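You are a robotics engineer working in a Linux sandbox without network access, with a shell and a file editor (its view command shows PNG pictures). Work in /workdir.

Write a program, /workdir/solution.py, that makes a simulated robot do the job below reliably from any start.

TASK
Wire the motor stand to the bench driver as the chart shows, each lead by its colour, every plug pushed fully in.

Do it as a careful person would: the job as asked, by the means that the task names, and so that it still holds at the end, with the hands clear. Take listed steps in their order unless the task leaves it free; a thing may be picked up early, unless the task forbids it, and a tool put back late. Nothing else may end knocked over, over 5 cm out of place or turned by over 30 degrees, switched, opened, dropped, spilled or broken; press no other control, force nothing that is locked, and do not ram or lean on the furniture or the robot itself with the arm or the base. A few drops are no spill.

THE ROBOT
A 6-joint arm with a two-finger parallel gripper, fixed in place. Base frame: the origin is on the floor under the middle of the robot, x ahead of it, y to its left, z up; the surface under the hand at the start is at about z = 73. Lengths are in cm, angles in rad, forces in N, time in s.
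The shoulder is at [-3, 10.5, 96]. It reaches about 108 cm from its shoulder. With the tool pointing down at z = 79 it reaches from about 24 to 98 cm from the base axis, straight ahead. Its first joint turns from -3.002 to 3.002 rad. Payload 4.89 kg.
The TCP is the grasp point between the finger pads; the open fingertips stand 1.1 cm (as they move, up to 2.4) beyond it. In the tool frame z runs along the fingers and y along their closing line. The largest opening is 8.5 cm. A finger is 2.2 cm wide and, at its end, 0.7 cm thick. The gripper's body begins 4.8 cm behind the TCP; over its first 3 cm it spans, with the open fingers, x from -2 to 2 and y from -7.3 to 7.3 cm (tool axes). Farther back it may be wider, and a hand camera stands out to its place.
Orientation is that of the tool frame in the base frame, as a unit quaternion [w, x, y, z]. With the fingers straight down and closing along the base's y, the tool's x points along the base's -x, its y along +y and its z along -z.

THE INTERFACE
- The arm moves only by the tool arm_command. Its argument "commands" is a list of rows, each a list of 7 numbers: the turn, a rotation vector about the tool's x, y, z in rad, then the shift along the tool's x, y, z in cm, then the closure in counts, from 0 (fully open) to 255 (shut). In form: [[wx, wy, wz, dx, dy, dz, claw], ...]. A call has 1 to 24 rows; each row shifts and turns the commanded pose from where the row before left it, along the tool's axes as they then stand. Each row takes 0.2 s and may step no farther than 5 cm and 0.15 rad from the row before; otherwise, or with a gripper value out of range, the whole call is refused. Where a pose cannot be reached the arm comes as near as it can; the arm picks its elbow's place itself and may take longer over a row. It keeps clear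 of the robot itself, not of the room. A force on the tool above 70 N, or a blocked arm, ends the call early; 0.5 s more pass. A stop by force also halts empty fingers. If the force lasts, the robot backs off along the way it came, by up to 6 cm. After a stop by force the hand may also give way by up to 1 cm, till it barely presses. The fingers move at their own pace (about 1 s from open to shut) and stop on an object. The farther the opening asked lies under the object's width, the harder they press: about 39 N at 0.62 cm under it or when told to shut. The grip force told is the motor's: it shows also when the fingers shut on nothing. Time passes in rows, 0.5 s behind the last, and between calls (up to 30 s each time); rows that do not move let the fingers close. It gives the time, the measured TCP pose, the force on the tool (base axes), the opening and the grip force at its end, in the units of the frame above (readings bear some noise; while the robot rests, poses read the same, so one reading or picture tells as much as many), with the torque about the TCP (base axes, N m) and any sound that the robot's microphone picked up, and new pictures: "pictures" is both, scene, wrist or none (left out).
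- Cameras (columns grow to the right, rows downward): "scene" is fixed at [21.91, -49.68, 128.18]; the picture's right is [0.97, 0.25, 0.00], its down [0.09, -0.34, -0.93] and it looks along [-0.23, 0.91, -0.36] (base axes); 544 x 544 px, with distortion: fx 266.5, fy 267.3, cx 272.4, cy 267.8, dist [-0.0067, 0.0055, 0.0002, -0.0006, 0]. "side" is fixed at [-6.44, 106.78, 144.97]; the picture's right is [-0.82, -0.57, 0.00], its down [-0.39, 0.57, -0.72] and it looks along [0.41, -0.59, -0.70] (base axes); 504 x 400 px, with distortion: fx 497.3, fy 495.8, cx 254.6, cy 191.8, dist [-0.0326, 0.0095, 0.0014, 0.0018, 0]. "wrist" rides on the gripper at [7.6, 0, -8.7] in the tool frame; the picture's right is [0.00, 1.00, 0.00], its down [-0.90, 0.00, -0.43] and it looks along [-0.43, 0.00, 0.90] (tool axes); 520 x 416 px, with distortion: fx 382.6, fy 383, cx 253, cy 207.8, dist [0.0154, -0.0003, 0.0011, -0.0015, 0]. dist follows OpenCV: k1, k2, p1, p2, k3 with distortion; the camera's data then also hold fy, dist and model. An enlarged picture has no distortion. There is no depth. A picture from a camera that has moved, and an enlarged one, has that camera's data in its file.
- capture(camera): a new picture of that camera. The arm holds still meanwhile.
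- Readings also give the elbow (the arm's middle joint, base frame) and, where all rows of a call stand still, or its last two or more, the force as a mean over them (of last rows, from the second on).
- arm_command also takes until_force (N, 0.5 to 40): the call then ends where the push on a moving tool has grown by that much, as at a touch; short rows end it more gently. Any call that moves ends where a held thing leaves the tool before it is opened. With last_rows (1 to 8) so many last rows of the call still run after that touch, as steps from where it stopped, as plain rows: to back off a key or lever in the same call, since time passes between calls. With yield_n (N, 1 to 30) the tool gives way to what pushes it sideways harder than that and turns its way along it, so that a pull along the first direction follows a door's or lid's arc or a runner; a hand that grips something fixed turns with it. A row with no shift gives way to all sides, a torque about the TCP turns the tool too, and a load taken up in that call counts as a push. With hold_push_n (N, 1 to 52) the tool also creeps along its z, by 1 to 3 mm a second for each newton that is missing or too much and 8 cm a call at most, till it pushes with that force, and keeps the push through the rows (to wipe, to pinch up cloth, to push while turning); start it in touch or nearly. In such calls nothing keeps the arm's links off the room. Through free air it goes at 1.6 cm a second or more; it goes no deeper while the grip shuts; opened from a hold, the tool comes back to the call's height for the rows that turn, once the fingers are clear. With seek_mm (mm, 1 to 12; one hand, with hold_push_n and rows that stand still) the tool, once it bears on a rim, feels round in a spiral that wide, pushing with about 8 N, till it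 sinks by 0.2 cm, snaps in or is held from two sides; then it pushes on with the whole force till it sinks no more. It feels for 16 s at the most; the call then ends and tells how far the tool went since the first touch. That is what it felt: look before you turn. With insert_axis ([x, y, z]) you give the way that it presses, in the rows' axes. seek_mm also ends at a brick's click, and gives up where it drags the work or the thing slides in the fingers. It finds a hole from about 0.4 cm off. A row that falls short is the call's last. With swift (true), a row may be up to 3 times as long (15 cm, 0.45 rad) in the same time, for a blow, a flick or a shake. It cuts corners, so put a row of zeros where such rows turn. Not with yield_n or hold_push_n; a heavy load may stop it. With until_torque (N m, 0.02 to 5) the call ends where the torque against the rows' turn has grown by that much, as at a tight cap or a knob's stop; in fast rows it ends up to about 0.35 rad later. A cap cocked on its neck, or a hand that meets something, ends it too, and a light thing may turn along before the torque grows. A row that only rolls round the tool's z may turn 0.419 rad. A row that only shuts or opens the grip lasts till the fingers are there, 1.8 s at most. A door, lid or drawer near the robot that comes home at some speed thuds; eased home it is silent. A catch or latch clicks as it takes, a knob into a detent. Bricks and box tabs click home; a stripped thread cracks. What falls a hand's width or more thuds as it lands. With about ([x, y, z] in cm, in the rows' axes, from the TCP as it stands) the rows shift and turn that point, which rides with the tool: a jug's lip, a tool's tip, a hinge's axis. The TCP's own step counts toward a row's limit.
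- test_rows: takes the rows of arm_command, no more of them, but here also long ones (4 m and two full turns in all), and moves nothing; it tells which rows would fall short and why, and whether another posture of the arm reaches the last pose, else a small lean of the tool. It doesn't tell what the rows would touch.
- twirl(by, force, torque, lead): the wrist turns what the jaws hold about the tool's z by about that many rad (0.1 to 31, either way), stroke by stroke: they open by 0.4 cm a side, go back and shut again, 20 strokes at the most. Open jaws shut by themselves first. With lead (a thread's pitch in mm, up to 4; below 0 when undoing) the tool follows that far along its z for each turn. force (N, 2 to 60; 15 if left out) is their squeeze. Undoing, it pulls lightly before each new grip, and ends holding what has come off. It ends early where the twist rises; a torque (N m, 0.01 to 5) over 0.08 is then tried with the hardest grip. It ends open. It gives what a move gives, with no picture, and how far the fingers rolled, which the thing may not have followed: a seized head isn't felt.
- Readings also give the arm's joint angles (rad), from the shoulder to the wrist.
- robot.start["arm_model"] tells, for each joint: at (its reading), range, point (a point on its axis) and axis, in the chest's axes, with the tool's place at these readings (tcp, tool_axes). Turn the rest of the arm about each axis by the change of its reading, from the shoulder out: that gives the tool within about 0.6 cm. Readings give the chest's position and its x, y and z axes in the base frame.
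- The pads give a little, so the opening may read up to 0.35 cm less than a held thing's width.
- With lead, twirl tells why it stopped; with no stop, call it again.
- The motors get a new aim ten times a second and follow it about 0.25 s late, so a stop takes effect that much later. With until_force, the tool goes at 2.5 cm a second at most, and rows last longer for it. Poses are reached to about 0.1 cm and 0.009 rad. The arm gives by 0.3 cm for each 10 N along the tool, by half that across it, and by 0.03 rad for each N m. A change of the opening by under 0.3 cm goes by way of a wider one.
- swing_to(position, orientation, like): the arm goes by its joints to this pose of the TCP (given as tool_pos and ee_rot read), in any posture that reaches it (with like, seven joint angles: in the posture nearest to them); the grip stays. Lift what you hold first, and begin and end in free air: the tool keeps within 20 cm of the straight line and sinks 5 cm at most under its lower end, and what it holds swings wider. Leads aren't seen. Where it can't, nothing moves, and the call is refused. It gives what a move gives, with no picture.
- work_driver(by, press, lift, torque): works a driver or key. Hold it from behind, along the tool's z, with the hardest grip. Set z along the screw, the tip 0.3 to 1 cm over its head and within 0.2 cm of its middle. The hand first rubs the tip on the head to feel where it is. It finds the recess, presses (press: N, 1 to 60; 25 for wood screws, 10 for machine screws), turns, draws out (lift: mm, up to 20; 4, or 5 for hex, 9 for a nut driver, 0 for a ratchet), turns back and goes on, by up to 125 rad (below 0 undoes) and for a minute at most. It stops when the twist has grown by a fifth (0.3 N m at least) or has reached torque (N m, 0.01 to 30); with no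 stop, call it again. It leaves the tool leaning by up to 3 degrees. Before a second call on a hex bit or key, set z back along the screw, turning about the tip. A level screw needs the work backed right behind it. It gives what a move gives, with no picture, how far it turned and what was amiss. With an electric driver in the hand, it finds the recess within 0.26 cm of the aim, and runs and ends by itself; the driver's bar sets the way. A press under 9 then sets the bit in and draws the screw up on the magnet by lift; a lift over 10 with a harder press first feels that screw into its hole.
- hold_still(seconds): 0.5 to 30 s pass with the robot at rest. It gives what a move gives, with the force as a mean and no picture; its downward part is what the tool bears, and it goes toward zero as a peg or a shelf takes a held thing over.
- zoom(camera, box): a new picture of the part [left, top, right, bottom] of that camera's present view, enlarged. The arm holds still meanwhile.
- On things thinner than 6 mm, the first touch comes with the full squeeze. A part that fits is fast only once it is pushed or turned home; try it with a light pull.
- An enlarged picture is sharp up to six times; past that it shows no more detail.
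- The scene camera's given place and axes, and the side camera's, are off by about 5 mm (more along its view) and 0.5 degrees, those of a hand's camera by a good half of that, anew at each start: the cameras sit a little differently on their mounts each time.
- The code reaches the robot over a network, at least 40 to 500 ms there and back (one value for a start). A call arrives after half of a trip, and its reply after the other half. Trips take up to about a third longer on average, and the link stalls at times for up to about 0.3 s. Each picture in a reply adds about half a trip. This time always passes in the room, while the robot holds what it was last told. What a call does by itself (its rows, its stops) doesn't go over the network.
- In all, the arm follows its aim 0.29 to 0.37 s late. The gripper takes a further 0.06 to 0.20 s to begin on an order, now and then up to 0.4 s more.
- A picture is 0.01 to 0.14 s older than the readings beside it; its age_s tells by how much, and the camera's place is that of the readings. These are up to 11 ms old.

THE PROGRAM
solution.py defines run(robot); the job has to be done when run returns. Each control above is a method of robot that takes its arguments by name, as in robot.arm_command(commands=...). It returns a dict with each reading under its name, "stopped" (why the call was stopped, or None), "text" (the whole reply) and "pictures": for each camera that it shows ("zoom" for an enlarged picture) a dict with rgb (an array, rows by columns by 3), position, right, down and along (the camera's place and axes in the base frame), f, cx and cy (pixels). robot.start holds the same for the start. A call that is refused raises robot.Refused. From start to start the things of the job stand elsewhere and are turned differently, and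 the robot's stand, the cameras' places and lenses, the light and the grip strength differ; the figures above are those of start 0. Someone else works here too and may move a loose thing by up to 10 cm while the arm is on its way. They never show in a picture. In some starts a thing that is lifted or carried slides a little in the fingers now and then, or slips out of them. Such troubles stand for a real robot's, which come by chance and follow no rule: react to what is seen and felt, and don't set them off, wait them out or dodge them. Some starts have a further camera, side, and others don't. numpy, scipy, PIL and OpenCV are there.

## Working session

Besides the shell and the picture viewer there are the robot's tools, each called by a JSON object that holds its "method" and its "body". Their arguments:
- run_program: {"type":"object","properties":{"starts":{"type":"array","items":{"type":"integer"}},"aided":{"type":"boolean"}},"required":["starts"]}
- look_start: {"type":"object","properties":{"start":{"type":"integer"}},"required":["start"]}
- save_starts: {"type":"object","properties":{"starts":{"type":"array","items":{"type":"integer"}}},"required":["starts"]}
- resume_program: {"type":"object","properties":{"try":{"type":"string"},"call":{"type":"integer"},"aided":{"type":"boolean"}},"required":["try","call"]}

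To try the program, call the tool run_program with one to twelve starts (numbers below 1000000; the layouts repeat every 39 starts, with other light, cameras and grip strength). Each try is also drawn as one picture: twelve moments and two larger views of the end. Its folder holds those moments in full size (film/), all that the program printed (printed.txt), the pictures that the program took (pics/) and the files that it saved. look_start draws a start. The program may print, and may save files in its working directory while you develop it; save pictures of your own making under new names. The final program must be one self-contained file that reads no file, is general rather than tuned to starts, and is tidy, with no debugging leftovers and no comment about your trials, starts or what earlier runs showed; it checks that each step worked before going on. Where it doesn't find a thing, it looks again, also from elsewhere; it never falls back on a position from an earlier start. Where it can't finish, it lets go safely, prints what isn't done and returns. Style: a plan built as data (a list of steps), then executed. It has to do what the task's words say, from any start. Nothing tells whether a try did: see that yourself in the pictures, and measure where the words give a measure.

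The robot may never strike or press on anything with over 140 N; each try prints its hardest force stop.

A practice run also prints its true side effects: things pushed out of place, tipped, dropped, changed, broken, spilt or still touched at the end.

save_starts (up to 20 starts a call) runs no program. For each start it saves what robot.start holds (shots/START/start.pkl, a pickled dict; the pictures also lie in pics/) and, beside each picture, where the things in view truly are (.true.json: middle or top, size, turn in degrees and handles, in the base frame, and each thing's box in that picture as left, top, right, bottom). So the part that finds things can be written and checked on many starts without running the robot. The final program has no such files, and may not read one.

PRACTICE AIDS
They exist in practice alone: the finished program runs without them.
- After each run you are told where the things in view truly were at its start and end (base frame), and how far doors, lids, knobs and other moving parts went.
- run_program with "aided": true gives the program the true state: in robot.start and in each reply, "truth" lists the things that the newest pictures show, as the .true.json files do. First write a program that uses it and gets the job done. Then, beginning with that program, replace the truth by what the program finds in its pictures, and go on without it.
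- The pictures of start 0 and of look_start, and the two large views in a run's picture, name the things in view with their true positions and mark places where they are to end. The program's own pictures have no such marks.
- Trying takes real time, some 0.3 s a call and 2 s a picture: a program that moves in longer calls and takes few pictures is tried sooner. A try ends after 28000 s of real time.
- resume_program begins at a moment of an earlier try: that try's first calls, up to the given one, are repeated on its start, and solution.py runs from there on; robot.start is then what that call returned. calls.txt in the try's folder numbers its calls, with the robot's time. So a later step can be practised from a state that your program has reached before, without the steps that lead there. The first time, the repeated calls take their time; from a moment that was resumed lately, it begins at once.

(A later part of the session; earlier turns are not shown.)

{"method": "run_program", "body": {"starts": [24,5055,5030,5020,5009,5053,5004,5045,5057,5014,5011,5017], "aided": true}}

```text
start 24: the program ran to its end; ended at 895 s after 371 calls; force stops 0; side effects: none; picture: runs/022_start24/film.png
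truly, at the start (base frame, cm): green lead middle [34.7, 56.8, 73.5]; green plug middle [37.4, 76.2, 73.6], turned -20.0 degrees; green plug middle [37.1, 37.4, 73.6], turned -167.0 degrees; grey lead middle [32.4, 61.9, 73.3]; grey plug middle [30.6, 81.5, 73.6], turned -37.0 degrees; grey plug middle [34.2, 42.3, 73.6], turned -101.0 degrees; yellow lead middle [30.0, 55.0, 73.3]; yellow plug middle [28.9, 74.8, 73.6], turned -121.0 degrees; yellow plug middle [31.0, 35.3, 73.6], turned -134.0 degrees; blue lead middle [37.9, 49.0, 73.3]; blue plug middle [40.3, 68.5, 73.6], turned 5.0 degrees; blue plug middle [34.6, 29.4, 73.6], turned -17.0 degrees; dead battery middle [37.1, 14.0, 74.4], turned -82.0 degrees; white dome middle [42.1, -1.0, 83.6], turned -90.0 degrees
truly, at the end (base frame, cm): green lead middle [33.4, 56.4, 75.0]; green plug middle [43.9, 63.5, 77.0], turned 90.0 degrees; green plug middle [43.9, 49.3, 77.0], turned 90.0 degrees; grey lead middle [33.2, 57.7, 75.2]; grey plug middle [43.7, 60.0, 77.0], turned -110.0 degrees; grey plug middle [43.7, 52.8, 77.0], turned -55.0 degrees; yellow lead middle [35.2, 58.1, 75.9]; yellow plug middle [43.8, 70.5, 77.0], turned 95.0 degrees; yellow plug middle [43.9, 45.8, 77.0], turned 92.0 degrees; blue lead middle [35.1, 55.3, 76.2]; blue plug middle [43.9, 67.0, 77.0], turned 90.0 degrees; blue plug middle [43.9, 42.3, 77.0], turned 90.0 degrees; wiring chart middle [64.4, 56.5, 86.3], turned -90.0 degrees
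truly, parts that move: brown spares box right back ear turns from 90 (shut) to 0 (open) degrees: 0 at the start, 0 to 0 on the way, 0 at the end; brown spares box right side turns from 90 (shut) to 0 (open) degrees: 0 at the start, 0 to 0 on the way, 0 at the end; brown spares box right lid wing turns from 90 (shut) to 0 (open) degrees: 0 at the start, 0 to 0 on the way, 0 at the end
All plugs are in.

start 5055: the program ran to its end; ended at 693 s after 260 calls; force stops 0; side effects: none; picture: runs/022_start5055/film.png
truly, at the start (base frame, cm): green lead middle [34.7, 56.8, 73.5]; green plug middle [37.4, 76.2, 73.6], turned -20.0 degrees; green plug middle [37.1, 37.4, 73.6], turned -167.0 degrees; grey lead middle [32.4, 61.9, 73.3]; grey plug middle [30.6, 81.5, 73.6], turned -37.0 degrees; grey plug middle [34.2, 42.3, 73.6], turned -101.0 degrees; yellow lead middle [30.0, 55.0, 73.3]; yellow plug middle [28.9, 74.8, 73.6], turned -121.0 degrees; yellow plug middle [31.0, 35.3, 73.6], turned -134.0 degrees; blue lead middle [37.9, 49.0, 73.3]; blue plug middle [40.3, 68.5, 73.6], turned 5.0 degrees; blue plug middle [34.6, 29.4, 73.6], turned -17.0 degrees; wiring chart middle [64.4, 56.5, 86.3], turned -90.0 degrees
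truly, at the end (base frame, cm): green lead middle [34.4, 56.3, 75.1]; green plug middle [43.8, 63.5, 77.0], turned 85.0 degrees; green plug middle [43.8, 49.3, 77.0], turned 90.0 degrees; grey lead middle [33.0, 57.3, 75.1]; grey plug middle [43.8, 60.0, 77.0], turned 90.0 degrees; grey plug middle [43.8, 52.8, 77.0], turned 17.0 degrees; yellow lead middle [35.1, 58.1, 75.4]; yellow plug middle [43.9, 70.5, 77.0], turned 115.0 degrees; yellow plug middle [43.9, 45.8, 77.0], turned 106.0 degrees; blue lead middle [35.8, 54.1, 75.8]; blue plug middle [43.9, 67.0, 77.0], turned 90.0 degrees; blue plug middle [43.9, 42.3, 77.0], turned 91.0 degrees; wiring chart middle [64.4, 56.5, 86.3], turned -90.0 degrees
truly, parts that move: brown spares box right lid wing turns from 90 (shut) to 0 (open) degrees: 0 at the start, 0 to 0 on the way, 0 at the end; brown spares box lid turns from 90 (shut) to 0 (open) degrees: -0 at the start, -0 to -0 on the way, -0 at the end; brown spares box lid flap turns from 90 (shut) to 0 (open) degrees: 0 at the start, 0 to 0 on the way, 0 at the end
All plugs are in.

start 5030: the program ran to its end; ended at 730 s after 248 calls; force stops 0; side effects: none; picture: runs/022_start5030/film.png
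truly, at the start (base frame, cm): green lead middle [42.6, 50.6, 73.3]; green plug middle [41.3, 70.4, 73.6], turned -149.0 degrees; green plug middle [43.9, 30.9, 73.6], turned -131.0 degrees; grey lead middle [34.4, 51.3, 73.3]; grey plug middle [32.0, 70.9, 73.6], turned -21.0 degrees; grey plug middle [36.8, 31.8, 73.6], turned -110.0 degrees; yellow lead middle [28.5, 52.0, 73.3]; yellow plug middle [28.9, 71.8, 73.6], turned -91.0 degrees; yellow plug middle [28.0, 32.2, 73.6], turned -127.0 degrees; blue lead middle [31.0, 44.5, 73.3]; blue plug middle [31.6, 64.3, 73.6], turned -21.0 degrees; blue plug middle [30.5, 24.7, 73.6], turned -129.0 degrees
truly, at the end (base frame, cm): green lead middle [34.0, 56.6, 75.0]; green plug middle [43.9, 63.5, 77.0], turned 106.0 degrees; green plug middle [43.9, 49.2, 77.0], turned 90.0 degrees; grey lead middle [33.1, 57.1, 75.0]; grey plug middle [43.8, 60.0, 77.0], turned 129.0 degrees; grey plug middle [43.8, 52.7, 77.0], turned 90.0 degrees; yellow lead middle [35.2, 58.3, 75.9]; yellow plug middle [43.9, 70.5, 77.0], turned 94.0 degrees; yellow plug middle [43.8, 45.8, 77.0], turned 115.0 degrees; blue lead middle [35.1, 54.9, 76.1]; blue plug middle [43.9, 67.0, 77.0], turned -104.0 degrees; blue plug middle [43.9, 42.2, 77.0], turned 90.0 degrees; wiring chart middle [64.5, 56.5, 86.3], turned -90.0 degrees
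truly, parts that move: brown spares box right back ear turns from 90 (shut) to 0 (open) degrees: 0 at the start, 0 to 0 on the way, 0 at the end; brown spares box right side turns from 90 (shut) to 0 (open) degrees: 0 at the start, 0 to 0 on the way, 0 at the end; brown spares box right lid wing turns from 90 (shut) to 0 (open) degrees: 0 at the start, 0 to 0 on the way, 0 at the end
All plugs are in.

start 5020: the program ran to its end; ended at 646 s after 240 calls; force stops 0; side effects: none; picture: runs/022_start5020/film.png
truly, at the start (base frame, cm): green lead middle [47.9, 63.6, 73.3]; green plug middle [46.9, 83.3, 73.6], turned -150.0 degrees; green plug middle [48.9, 43.8, 73.6], turned -131.0 degrees; grey lead middle [39.6, 59.6, 73.3]; grey plug middle [39.7, 79.3, 73.6], turned -28.0 degrees; grey plug middle [39.5, 39.9, 73.6], turned -118.0 degrees; yellow lead middle [34.8, 61.2, 73.3]; yellow plug middle [33.7, 81.0, 73.6], turned -87.0 degrees; yellow plug middle [36.0, 41.4, 73.6], turned -122.0 degrees; blue lead middle [28.7, 63.7, 73.3]; blue plug middle [29.8, 83.5, 73.6], turned -22.0 degrees; blue plug middle [27.6, 44.0, 73.6], turned -131.0 degrees
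truly, at the end (base frame, cm): green lead middle [38.5, 66.2, 75.0]; green plug middle [48.8, 73.5, 77.0], turned -53.0 degrees; green plug middle [48.9, 59.3, 77.0], turned 91.0 degrees; grey lead middle [38.2, 66.0, 75.1]; grey plug middle [48.8, 70.0, 77.0], turned -154.0 degrees; grey plug middle [48.8, 62.8, 77.0], turned 90.0 degrees; yellow lead middle [40.1, 68.1, 76.0]; yellow plug middle [48.8, 80.5, 77.0], turned -81.0 degrees; yellow plug middle [48.9, 55.8, 77.0], turned -179.0 degrees; blue lead middle [40.0, 64.6, 76.1]; blue plug middle [48.8, 77.0, 77.0], turned 2.0 degrees; blue plug middle [48.8, 52.3, 77.0], turned 114.0 degrees; wiring chart middle [69.4, 66.5, 86.3], turned -90.0 degrees
truly, parts that move: brown spares box right back ear turns from 90 (shut) to 0 (open) degrees: 0 at the start, 0 to 0 on the way, 0 at the end; brown spares box right lid wing turns from 90 (shut) to 0 (open) degrees: 0 at the start, 0 to 0 on the way, 0 at the end; brown spares box right side turns from 90 (shut) to 0 (open) degrees: 0 at the start, 0 to 0 on the way, 0 at the end
All plugs are in.

start 5009: the program ran to its end; ended at 767 s after 244 calls; force stops 0; side effects: none; picture: runs/022_start5009/film.png
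truly, at the start (base frame, cm): green lead middle [41.8, 61.2, 73.3]; green plug middle [41.3, 81.0, 73.6], turned -151.0 degrees; green plug middle [42.2, 41.4, 73.6], turned -133.0 degrees; grey lead middle [36.4, 60.6, 73.3]; grey plug middle [37.8, 80.3, 73.6], turned -32.0 degrees; grey plug middle [35.0, 41.0, 73.6], turned -121.0 degrees; yellow lead middle [29.2, 56.7, 73.3]; yellow plug middle [29.5, 76.5, 73.6], turned -91.0 degrees; yellow plug middle [28.9, 36.9, 73.6], turned -126.0 degrees; blue lead middle [25.8, 62.2, 73.3]; blue plug middle [26.5, 82.0, 73.6], turned -21.0 degrees; blue plug middle [25.2, 42.4, 73.6], turned -130.0 degrees
truly, at the end (base frame, cm): green lead middle [33.9, 57.7, 75.0]; green plug middle [43.9, 63.5, 77.0], turned 51.0 degrees; green plug middle [43.9, 49.2, 77.0], turned 90.0 degrees; grey lead middle [33.1, 57.1, 75.1]; grey plug middle [43.8, 60.0, 77.0], turned -92.0 degrees; grey plug middle [43.8, 52.7, 77.0], turned -67.0 degrees; yellow lead middle [35.2, 58.2, 76.0]; yellow plug middle [43.9, 70.5, 77.0], turned -79.0 degrees; yellow plug middle [43.9, 45.8, 77.0], turned 161.0 degrees; blue lead middle [35.1, 54.6, 76.0]; blue plug middle [43.9, 67.0, 77.0], turned 13.0 degrees; blue plug middle [43.9, 42.3, 77.0], turned 10.0 degrees; wiring chart middle [64.5, 56.5, 86.3], turned -90.0 degrees
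truly, parts that move: brown spares box right back ear turns from 90 (shut) to 0 (open) degrees: 0 at the start, 0 to 0 on the way, 0 at the end; brown spares box right lid wing turns from 90 (shut) to 0 (open) degrees: 0 at the start, 0 to 0 on the way, 0 at the end; brown spares box right side turns from 90 (shut) to 0 (open) degrees: 0 at the start, 0 to 0 on the way, 0 at the end
All plugs are in.

start 5053: the program ran to its end; ended at 772 s after 273 calls; force stops 0; side effects: none; picture: runs/022_start5053/film.png
truly, at the start (base frame, cm): green lead middle [50.3, 42.5, 73.3]; green plug middle [50.0, 62.3, 73.6], turned -63.0 degrees; green plug middle [49.7, 22.6, 73.6], turned -8.0 degrees; grey lead middle [44.6, 45.0, 73.3]; grey plug middle [46.3, 64.6, 73.6], turned -97.0 degrees; grey plug middle [43.0, 25.4, 73.6], turned -117.0 degrees; yellow lead middle [48.9, 34.2, 73.3]; yellow plug middle [46.4, 53.8, 73.6], turned -95.0 degrees; yellow plug middle [52.4, 14.6, 73.6], turned -125.0 degrees; blue lead middle [32.9, 40.5, 73.3]; blue plug middle [32.5, 60.3, 73.6], turned -18.0 degrees; blue plug middle [33.3, 20.7, 73.6], turned -126.0 degrees
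truly, at the end (base frame, cm): green lead middle [43.5, 46.5, 75.1]; green plug middle [53.8, 53.5, 77.0], turned -110.0 degrees; green plug middle [53.9, 39.3, 77.0], turned 90.0 degrees; grey lead middle [43.1, 47.2, 75.0]; grey plug middle [53.8, 50.0, 77.0], turned 130.0 degrees; grey plug middle [53.8, 42.8, 77.0], turned 43.0 degrees; yellow lead middle [45.5, 47.8, 75.8]; yellow plug middle [53.9, 60.5, 77.0], turned -90.0 degrees; yellow plug middle [53.9, 35.8, 77.0], turned -89.0 degrees; blue lead middle [45.0, 44.8, 75.9]; blue plug middle [53.9, 57.0, 77.0], turned -12.0 degrees; blue plug middle [53.9, 32.3, 77.0], turned -13.0 degrees; wiring chart middle [74.5, 46.5, 86.3], turned -90.0 degrees
All plugs are in.

start 5004: the program did not end by itself; ended at 604 s after 202 calls; force stops 0; side effects: none; picture: runs/022_start5004/film.png
truly, at the start (base frame, cm): green lead middle [51.1, 60.8, 73.3]; green plug middle [49.8, 80.6, 73.6], turned -149.0 degrees; green plug middle [52.5, 41.1, 73.6], turned -131.0 degrees; grey lead middle [43.7, 50.3, 73.3]; grey plug middle [44.8, 69.9, 73.6], turned -31.0 degrees; grey plug middle [42.5, 30.6, 73.6], turned -121.0 degrees; yellow lead middle [39.4, 51.9, 73.3]; yellow plug middle [39.6, 71.7, 73.6], turned -91.0 degrees; yellow plug middle [39.2, 32.1, 73.6], turned -126.0 degrees; blue lead middle [34.9, 59.0, 73.3]; blue plug middle [34.6, 78.8, 73.6], turned -18.0 degrees; blue plug middle [35.2, 39.2, 73.6], turned -127.0 degrees
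truly, at the end (base frame, cm): green lead middle [43.4, 55.8, 75.2]; green plug middle [53.9, 63.5, 77.0], turned 90.0 degrees; green plug middle [53.9, 49.2, 77.0], turned 90.0 degrees; grey lead middle [43.2, 55.6, 75.1]; grey plug middle [53.8, 60.0, 77.0], turned 121.0 degrees; grey plug middle [53.8, 52.7, 77.0], turned 102.0 degrees; yellow lead middle [45.1, 58.1, 76.0]; yellow plug middle [53.9, 70.5, 77.0], turned -85.0 degrees; yellow plug middle [53.9, 45.8, 77.0], turned -140.0 degrees; blue lead middle [39.0, 59.1, 74.4]; blue plug middle [53.9, 67.0, 77.0], turned -8.0 degrees; blue plug middle [35.1, 41.5, 73.6], turned 7.0 degrees; wiring chart middle [74.5, 56.5, 86.3], turned -90.0 degrees; bearing carton middle [34.6, 95.5, 74.0], turned 7.0 degrees; brown spares box right lid wing middle [46.7, 104.0, 73.1], turned to 0.0 degrees (shut 90.0, open 0.0)
truly, parts that move: brown spares box right back ear turns from 90 (shut) to 0 (open) degrees: 0 at the start, 0 to 0 on the way, 0 at the end; brown spares box right lid wing turns from 90 (shut) to 0 (open) degrees: 0 at the start, 0 to 0 on the way, 0 at the end; brown spares box right side turns from 90 (shut) to 0 (open) degrees: 0 at the start, 0 to 0 on the way, 0 at the end

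start 5045: the program ran to its end; ended at 642 s after 254 calls; force stops 0; side effects: none; picture: runs/022_start5045/film.png
truly, at the start (base frame, cm): green lead middle [40.5, 49.2, 73.4]; green plug middle [42.1, 68.8, 73.6], turned -17.0 degrees; green plug middle [38.8, 29.5, 73.6], turned -134.0 degrees; grey lead middle [39.4, 50.4, 73.3]; grey plug middle [34.6, 69.5, 73.6], turned 1.0 degrees; grey plug middle [44.1, 31.3, 73.6], turned -122.0 degrees; yellow lead middle [30.8, 47.7, 73.3]; yellow plug middle [27.1, 67.1, 73.6], turned -79.0 degrees; yellow plug middle [34.6, 28.2, 73.6], turned -115.0 degrees; blue lead middle [24.5, 52.7, 73.3]; blue plug middle [23.1, 72.5, 73.6], turned -15.0 degrees; blue plug middle [25.9, 33.0, 73.6], turned -124.0 degrees; dead battery middle [37.1, 14.0, 74.4], turned -82.0 degrees
truly, at the end (base frame, cm): green lead middle [34.1, 55.7, 75.2]; green plug middle [43.9, 63.5, 77.0], turned 127.0 degrees; green plug middle [43.9, 49.2, 77.0], turned 90.0 degrees; grey lead middle [32.9, 57.0, 75.7]; grey plug middle [43.8, 60.0, 77.0], turned 107.0 degrees; grey plug middle [43.8, 52.7, 77.0], turned 90.0 degrees; yellow lead middle [35.0, 58.0, 75.6]; yellow plug middle [43.9, 70.5, 77.0], turned 91.0 degrees; yellow plug middle [43.9, 45.8, 77.0], turned 50.0 degrees; blue lead middle [35.1, 54.8, 75.9]; blue plug middle [43.9, 67.0, 77.0], turned 74.0 degrees; blue plug middle [43.9, 42.2, 77.0], turned 13.0 degrees; wiring chart middle [64.5, 56.5, 86.3], turned -90.0 degrees
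All plugs are in.

start 5057: the program ran to its end; ended at 804 s after 265 calls; force stops 0; side effects: none; picture: runs/022_start5057/film.png
truly, at the start (base frame, cm): green lead middle [42.5, 70.2, 73.4]; green plug middle [41.9, 90.0, 73.6], turned 166.0 degrees; green plug middle [42.6, 50.5, 73.6], turned 3.0 degrees; grey lead middle [47.9, 58.2, 73.3]; grey plug middle [46.7, 77.9, 73.6], turned -114.0 degrees; grey plug middle [50.0, 38.6, 73.6], turned -35.0 degrees; yellow lead middle [40.4, 71.5, 73.3]; yellow plug middle [46.4, 90.4, 73.6], turned -64.0 degrees; yellow plug middle [34.4, 52.7, 73.6], turned -126.0 degrees; blue lead middle [28.7, 63.0, 73.3]; blue plug middle [29.8, 82.7, 73.6], turned -22.0 degrees; blue plug middle [27.5, 43.2, 73.6], turned -131.0 degrees; dead battery middle [42.1, 24.0, 74.4], turned -82.0 degrees
truly, at the end (base frame, cm): green lead middle [38.5, 65.9, 75.0]; green plug middle [48.9, 73.5, 77.0], turned 89.0 degrees; green plug middle [48.9, 59.3, 77.0], turned -140.0 degrees; grey lead middle [38.2, 65.5, 75.3]; grey plug middle [48.8, 70.0, 77.0], turned 90.0 degrees; grey plug middle [48.8, 62.7, 77.0], turned 90.0 degrees; yellow lead middle [40.1, 68.1, 76.1]; yellow plug middle [48.9, 55.8, 77.0], turned -92.0 degrees; yellow plug middle [48.9, 80.5, 77.0], turned -90.0 degrees; blue lead middle [40.1, 64.7, 76.1]; blue plug middle [48.9, 77.0, 77.0], turned 52.0 degrees; blue plug middle [48.9, 52.3, 77.0], turned -93.0 degrees; wiring chart middle [69.5, 66.5, 86.3], turned -90.0 degrees
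truly, parts that move: brown spares box right back ear turns from 90 (shut) to 0 (open) degrees: 0 at the start, 0 to 0 on the way, 0 at the end; brown spares box right lid wing turns from 90 (shut) to 0 (open) degrees: 0 at the start, 0 to 0 on the way, 0 at the end; brown spares box right side turns from 90 (shut) to 0 (open) degrees: 0 at the start, 0 to 0 on the way, 0 at the end
All plugs are in.

start 5014: the program ran to its end; ended at 908 s after 291 calls; force stops 0; side effects: none; picture: runs/022_start5014/film.png
truly, at the start (base frame, cm): green lead middle [50.3, 42.5, 73.3]; green plug middle [50.0, 62.3, 73.6], turned -63.0 degrees; green plug middle [49.7, 22.6, 73.6], turned -8.0 degrees; grey lead middle [44.7, 45.0, 73.3]; grey plug middle [46.3, 64.6, 73.6], turned -97.0 degrees; grey plug middle [43.1, 25.3, 73.6], turned -117.0 degrees; yellow lead middle [48.9, 34.2, 73.3]; yellow plug middle [46.4, 53.8, 73.6], turned -95.0 degrees; yellow plug middle [52.4, 14.6, 73.6], turned -125.0 degrees; blue lead middle [32.9, 40.5, 73.3]; blue plug middle [32.5, 60.3, 73.6], turned -18.0 degrees; blue plug middle [33.3, 20.7, 73.6], turned -126.0 degrees; sensor carton middle [21.6, 85.5, 73.9], turned -6.0 degrees
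truly, at the end (base frame, cm): green lead middle [43.6, 46.4, 75.0]; green plug middle [53.9, 53.5, 77.0], turned 134.0 degrees; green plug middle [53.9, 39.2, 77.0], turned 90.0 degrees; grey lead middle [43.2, 47.5, 75.0]; grey plug middle [53.8, 50.0, 77.0], turned -128.0 degrees; grey plug middle [53.8, 42.7, 77.0], turned 90.0 degrees; yellow lead middle [45.2, 48.2, 75.9]; yellow plug middle [53.9, 60.5, 77.0], turned -88.0 degrees; yellow plug middle [53.9, 35.7, 77.0], turned 91.0 degrees; blue lead middle [45.1, 44.9, 76.0]; blue plug middle [53.9, 57.0, 77.0], turned -65.0 degrees; blue plug middle [53.9, 32.3, 77.0], turned 63.0 degrees; wiring chart middle [74.5, 46.5, 86.3], turned -90.0 degrees
truly, parts that move: brown spares box right back ear turns from 90 (shut) to 0 (open) degrees: 0 at the start, 0 to 0 on the way, 0 at the end; brown spares box right lid wing turns from 90 (shut) to 0 (open) degrees: 0 at the start, 0 to 0 on the way, 0 at the end; brown spares box right side turns from 90 (shut) to 0 (open) degrees: 0 at the start, 0 to 0 on the way, 0 at the end
All plugs are in.

start 5011: the program ran to its end; ended at 680 s after 259 calls; force stops 0; side effects: none; picture: runs/022_start5011/film.png
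truly, at the start (base frame, cm): green lead middle [40.9, 57.4, 73.3]; green plug middle [40.0, 77.2, 73.6], turned -150.0 degrees; green plug middle [41.7, 37.6, 73.6], turned -132.0 degrees; grey lead middle [32.9, 58.7, 73.3]; grey plug middle [32.6, 78.3, 73.6], turned -5.0 degrees; grey plug middle [32.9, 39.0, 73.6], turned 89.0 degrees; yellow lead middle [28.5, 57.2, 73.3]; yellow plug middle [29.0, 76.3, 73.6], turned 18.0 degrees; yellow plug middle [28.2, 38.2, 73.6], turned 18.0 degrees; blue lead middle [31.3, 48.4, 73.4]; blue plug middle [24.8, 67.1, 73.6], turned 96.0 degrees; blue plug middle [37.3, 29.5, 73.6], turned 2.0 degrees
truly, at the end (base frame, cm): green lead middle [33.6, 56.5, 74.8]; green plug middle [43.9, 63.5, 77.0], turned 90.0 degrees; green plug middle [43.9, 49.2, 77.0], turned 63.0 degrees; grey lead middle [33.0, 57.2, 75.5]; grey plug middle [43.8, 60.0, 77.0], turned 157.0 degrees; grey plug middle [43.8, 52.7, 77.0], turned 82.0 degrees; yellow lead middle [35.1, 57.9, 75.8]; yellow plug middle [43.9, 70.5, 77.0], turned -73.0 degrees; yellow plug middle [43.9, 45.8, 77.0], turned -84.0 degrees; blue lead middle [35.3, 54.8, 75.6]; blue plug middle [43.9, 67.0, 77.0], turned -90.0 degrees; blue plug middle [43.9, 42.2, 77.0], turned -90.0 degrees; wiring chart middle [64.5, 56.5, 86.3], turned -90.0 degrees
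truly, parts that move: brown spares box right lid wing turns from 90 (shut) to 0 (open) degrees: 0 at the start, 0 to 0 on the way, 0 at the end; brown spares box lid turns from 90 (shut) to 0 (open) degrees: -0 at the start, -0 to -0 on the way, -0 at the end; brown spares box lid flap turns from 90 (shut) to 0 (open) degrees: 0 at the start, 0 to 0 on the way, 0 at the end
All plugs are in.

start 5017: the program ran to its end; ended at 592 s after 235 calls; force stops 0; side effects: none; picture: runs/022_start5017/film.png
truly, at the start (base frame, cm): green lead middle [40.4, 57.7, 73.3]; green plug middle [42.2, 77.4, 73.6], turned -158.0 degrees; green plug middle [38.6, 38.0, 73.6], turned -140.0 degrees; grey lead middle [34.3, 54.6, 73.3]; grey plug middle [33.9, 74.3, 73.6], turned -27.0 degrees; grey plug middle [34.7, 34.9, 73.6], turned -116.0 degrees; yellow lead middle [30.3, 51.9, 73.3]; yellow plug middle [30.5, 71.7, 73.6], turned -91.0 degrees; yellow plug middle [30.0, 32.1, 73.6], turned -126.0 degrees; blue lead middle [25.6, 55.4, 73.3]; blue plug middle [26.6, 75.2, 73.6], turned -22.0 degrees; blue plug middle [24.7, 35.6, 73.6], turned -130.0 degrees
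truly, at the end (base frame, cm): green lead middle [33.9, 53.2, 75.2]; green plug middle [43.8, 58.5, 77.0], turned 77.0 degrees; green plug middle [43.9, 44.2, 77.0], turned 90.0 degrees; grey lead middle [33.1, 52.1, 75.1]; grey plug middle [43.8, 55.0, 77.0], turned 172.0 degrees; grey plug middle [43.8, 47.7, 77.0], turned -86.0 degrees; yellow lead middle [35.1, 53.2, 76.1]; yellow plug middle [43.8, 65.5, 77.0], turned 43.0 degrees; yellow plug middle [43.9, 40.8, 77.0], turned -142.0 degrees; blue lead middle [35.0, 49.6, 76.1]; blue plug middle [43.9, 62.0, 77.0], turned 48.0 degrees; blue plug middle [43.9, 37.3, 77.0], turned 99.0 degrees; wiring chart middle [64.5, 51.5, 86.3], turned -90.0 degrees
truly, parts that move: brown spares box right back ear turns from 90 (shut) to 0 (open) degrees: 0 at the start, 0 to 0 on the way, 0 at the end; brown spares box right side turns from 90 (shut) to 0 (open) degrees: 0 at the start, 0 to 0 on the way, 0 at the end; brown spares box right lid wing turns from 90 (shut) to 0 (open) degrees: 0 at the start, 0 to 0 on the way, 0 at the end
All plugs are in.
```

```bash
cd /workdir; ls runs | tail -15; ls -la runs/022_start5004 | head -50; tail -30 runs/022_start5004/printed.txt; tail -15 runs/022_start5004/calls.txt
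```

```text
018_start6
018_start7
018_start8
022_start24
022_start5004
022_start5009
022_start5011
022_start5014
022_start5017
022_start5020
022_start5030
022_start5045
022_start5053
022_start5055
022_start5057
total 11300
drwxr-xr-x  4 agent agent    4096 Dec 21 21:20 .
drwxr-xr-x 78 agent agent    4096 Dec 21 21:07 ..
-rw-r--r--  1 agent agent    4364 Jan  1  1970 calls.txt
-rw-r--r--  1 agent agent  108584 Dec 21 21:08 d001_map.jpg
-rw-r--r--  1 agent agent   68362 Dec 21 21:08 d002_fit.jpg
-rw-r--r--  1 agent agent  111853 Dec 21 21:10 d003_map.jpg
-rw-r--r--  1 agent agent   85491 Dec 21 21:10 d004_fit.jpg
-rw-r--r--  1 agent agent   44583 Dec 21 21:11 d005_fit.jpg
-rw-r--r--  1 agent agent   40520 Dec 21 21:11 d006_fit.jpg
-rw-r--r--  1 agent agent  108026 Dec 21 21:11 d007_map.jpg
-rw-r--r--  1 agent agent   83175 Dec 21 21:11 d008_fit.jpg
-rw-r--r--  1 agent agent   44658 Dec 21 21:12 d009_fit.jpg
-rw-r--r--  1 agent agent   39665 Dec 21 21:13 d010_fit.jpg
-rw-r--r--  1 agent agent  109315 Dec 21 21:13 d011_map.jpg
-rw-r--r--  1 agent agent   74042 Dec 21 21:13 d012_fit.jpg
-rw-r--r--  1 agent agent   48198 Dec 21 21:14 d013_fit.jpg
-rw-r--r--  1 agent agent   46931 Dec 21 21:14 d014_fit.jpg
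-rw-r--r--  1 agent agent  106334 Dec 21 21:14 d015_map.jpg
-rw-r--r--  1 agent agent   72608 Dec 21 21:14 d016_fit.jpg
-rw-r--r--  1 agent agent   49110 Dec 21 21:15 d017_fit.jpg
-rw-r--r--  1 agent agent   44142 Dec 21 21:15 d018_fit.jpg
-rw-r--r--  1 agent agent  103720 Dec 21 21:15 d019_map.jpg
-rw-r--r--  1 agent agent   75780 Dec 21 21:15 d020_fit.jpg
-rw-r--r--  1 agent agent   47560 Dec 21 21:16 d021_fit.jpg
-rw-r--r--  1 agent agent   46696 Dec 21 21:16 d022_fit.jpg
-rw-r--r--  1 agent agent  105771 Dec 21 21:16 d023_map.jpg
-rw-r--r--  1 agent agent   77375 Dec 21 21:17 d024_fit.jpg
-rw-r--r--  1 agent agent   48672 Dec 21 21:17 d025_fit.jpg
-rw-r--r--  1 agent agent   43341 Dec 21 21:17 d026_fit.jpg
-rw-r--r--  1 agent agent  103654 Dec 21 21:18 d027_map.jpg
-rw-r--r--  1 agent agent   77377 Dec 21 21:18 d028_fit.jpg
-rw-r--r--  1 agent agent   52963 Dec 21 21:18 d029_fit.jpg
drwxr-xr-x  2 agent agent    4096 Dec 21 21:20 film
-rw-r--r--  1 agent agent 1038279 Jan  1  1970 film.png
-rw-r--r--  1 agent agent  344323 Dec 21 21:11 held005.pkz
-rw-r--r--  1 agent agent  349800 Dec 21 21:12 held009.pkz
-rw-r--r--  1 agent agent  363268 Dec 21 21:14 held013.pkz
-rw-r--r--  1 agent agent  373390 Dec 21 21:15 held017.pkz
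-rw-r--r--  1 agent agent  366960 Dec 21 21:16 held021.pkz
-rw-r--r--  1 agent agent  372566 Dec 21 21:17 held025.pkz
-rw-r--r--  1 agent agent  399027 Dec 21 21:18 held029.pkz
-rw-r--r--  1 agent agent    8741 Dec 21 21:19 log.txt
-rw-r--r--  1 agent agent  695569 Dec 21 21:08 map001.pkz
-rw-r--r--  1 agent agent  711608 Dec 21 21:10 map003.pkz
-rw-r--r--  1 agent agent  705514 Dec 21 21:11 map007.pkz
-rw-r--r--  1 agent agent  717911 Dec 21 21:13 map011.pkz
-rw-r--r--  1 agent agent  714901 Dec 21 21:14 map015.pkz
-rw-r--r--  1 agent agent  715137 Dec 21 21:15 map019.pkz
-rw-r--r--  1 agent agent  723172 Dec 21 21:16 map023.pkz
188 560.9 s arm_command
189 562.5 s arm_command
190 565.9 s arm_command
191 580.7 s arm_command
192 581.0 s zoom
193 584.4 s arm_command
194 585.9 s arm_command
195 587.4 s arm_command
196 593.2 s arm_command
197 595.6 s arm_command
198 597.1 s arm_command
199 599.1 s arm_command
200 601.2 s arm_command
201 603.4 s arm_command
202 603.7 s zoom
```

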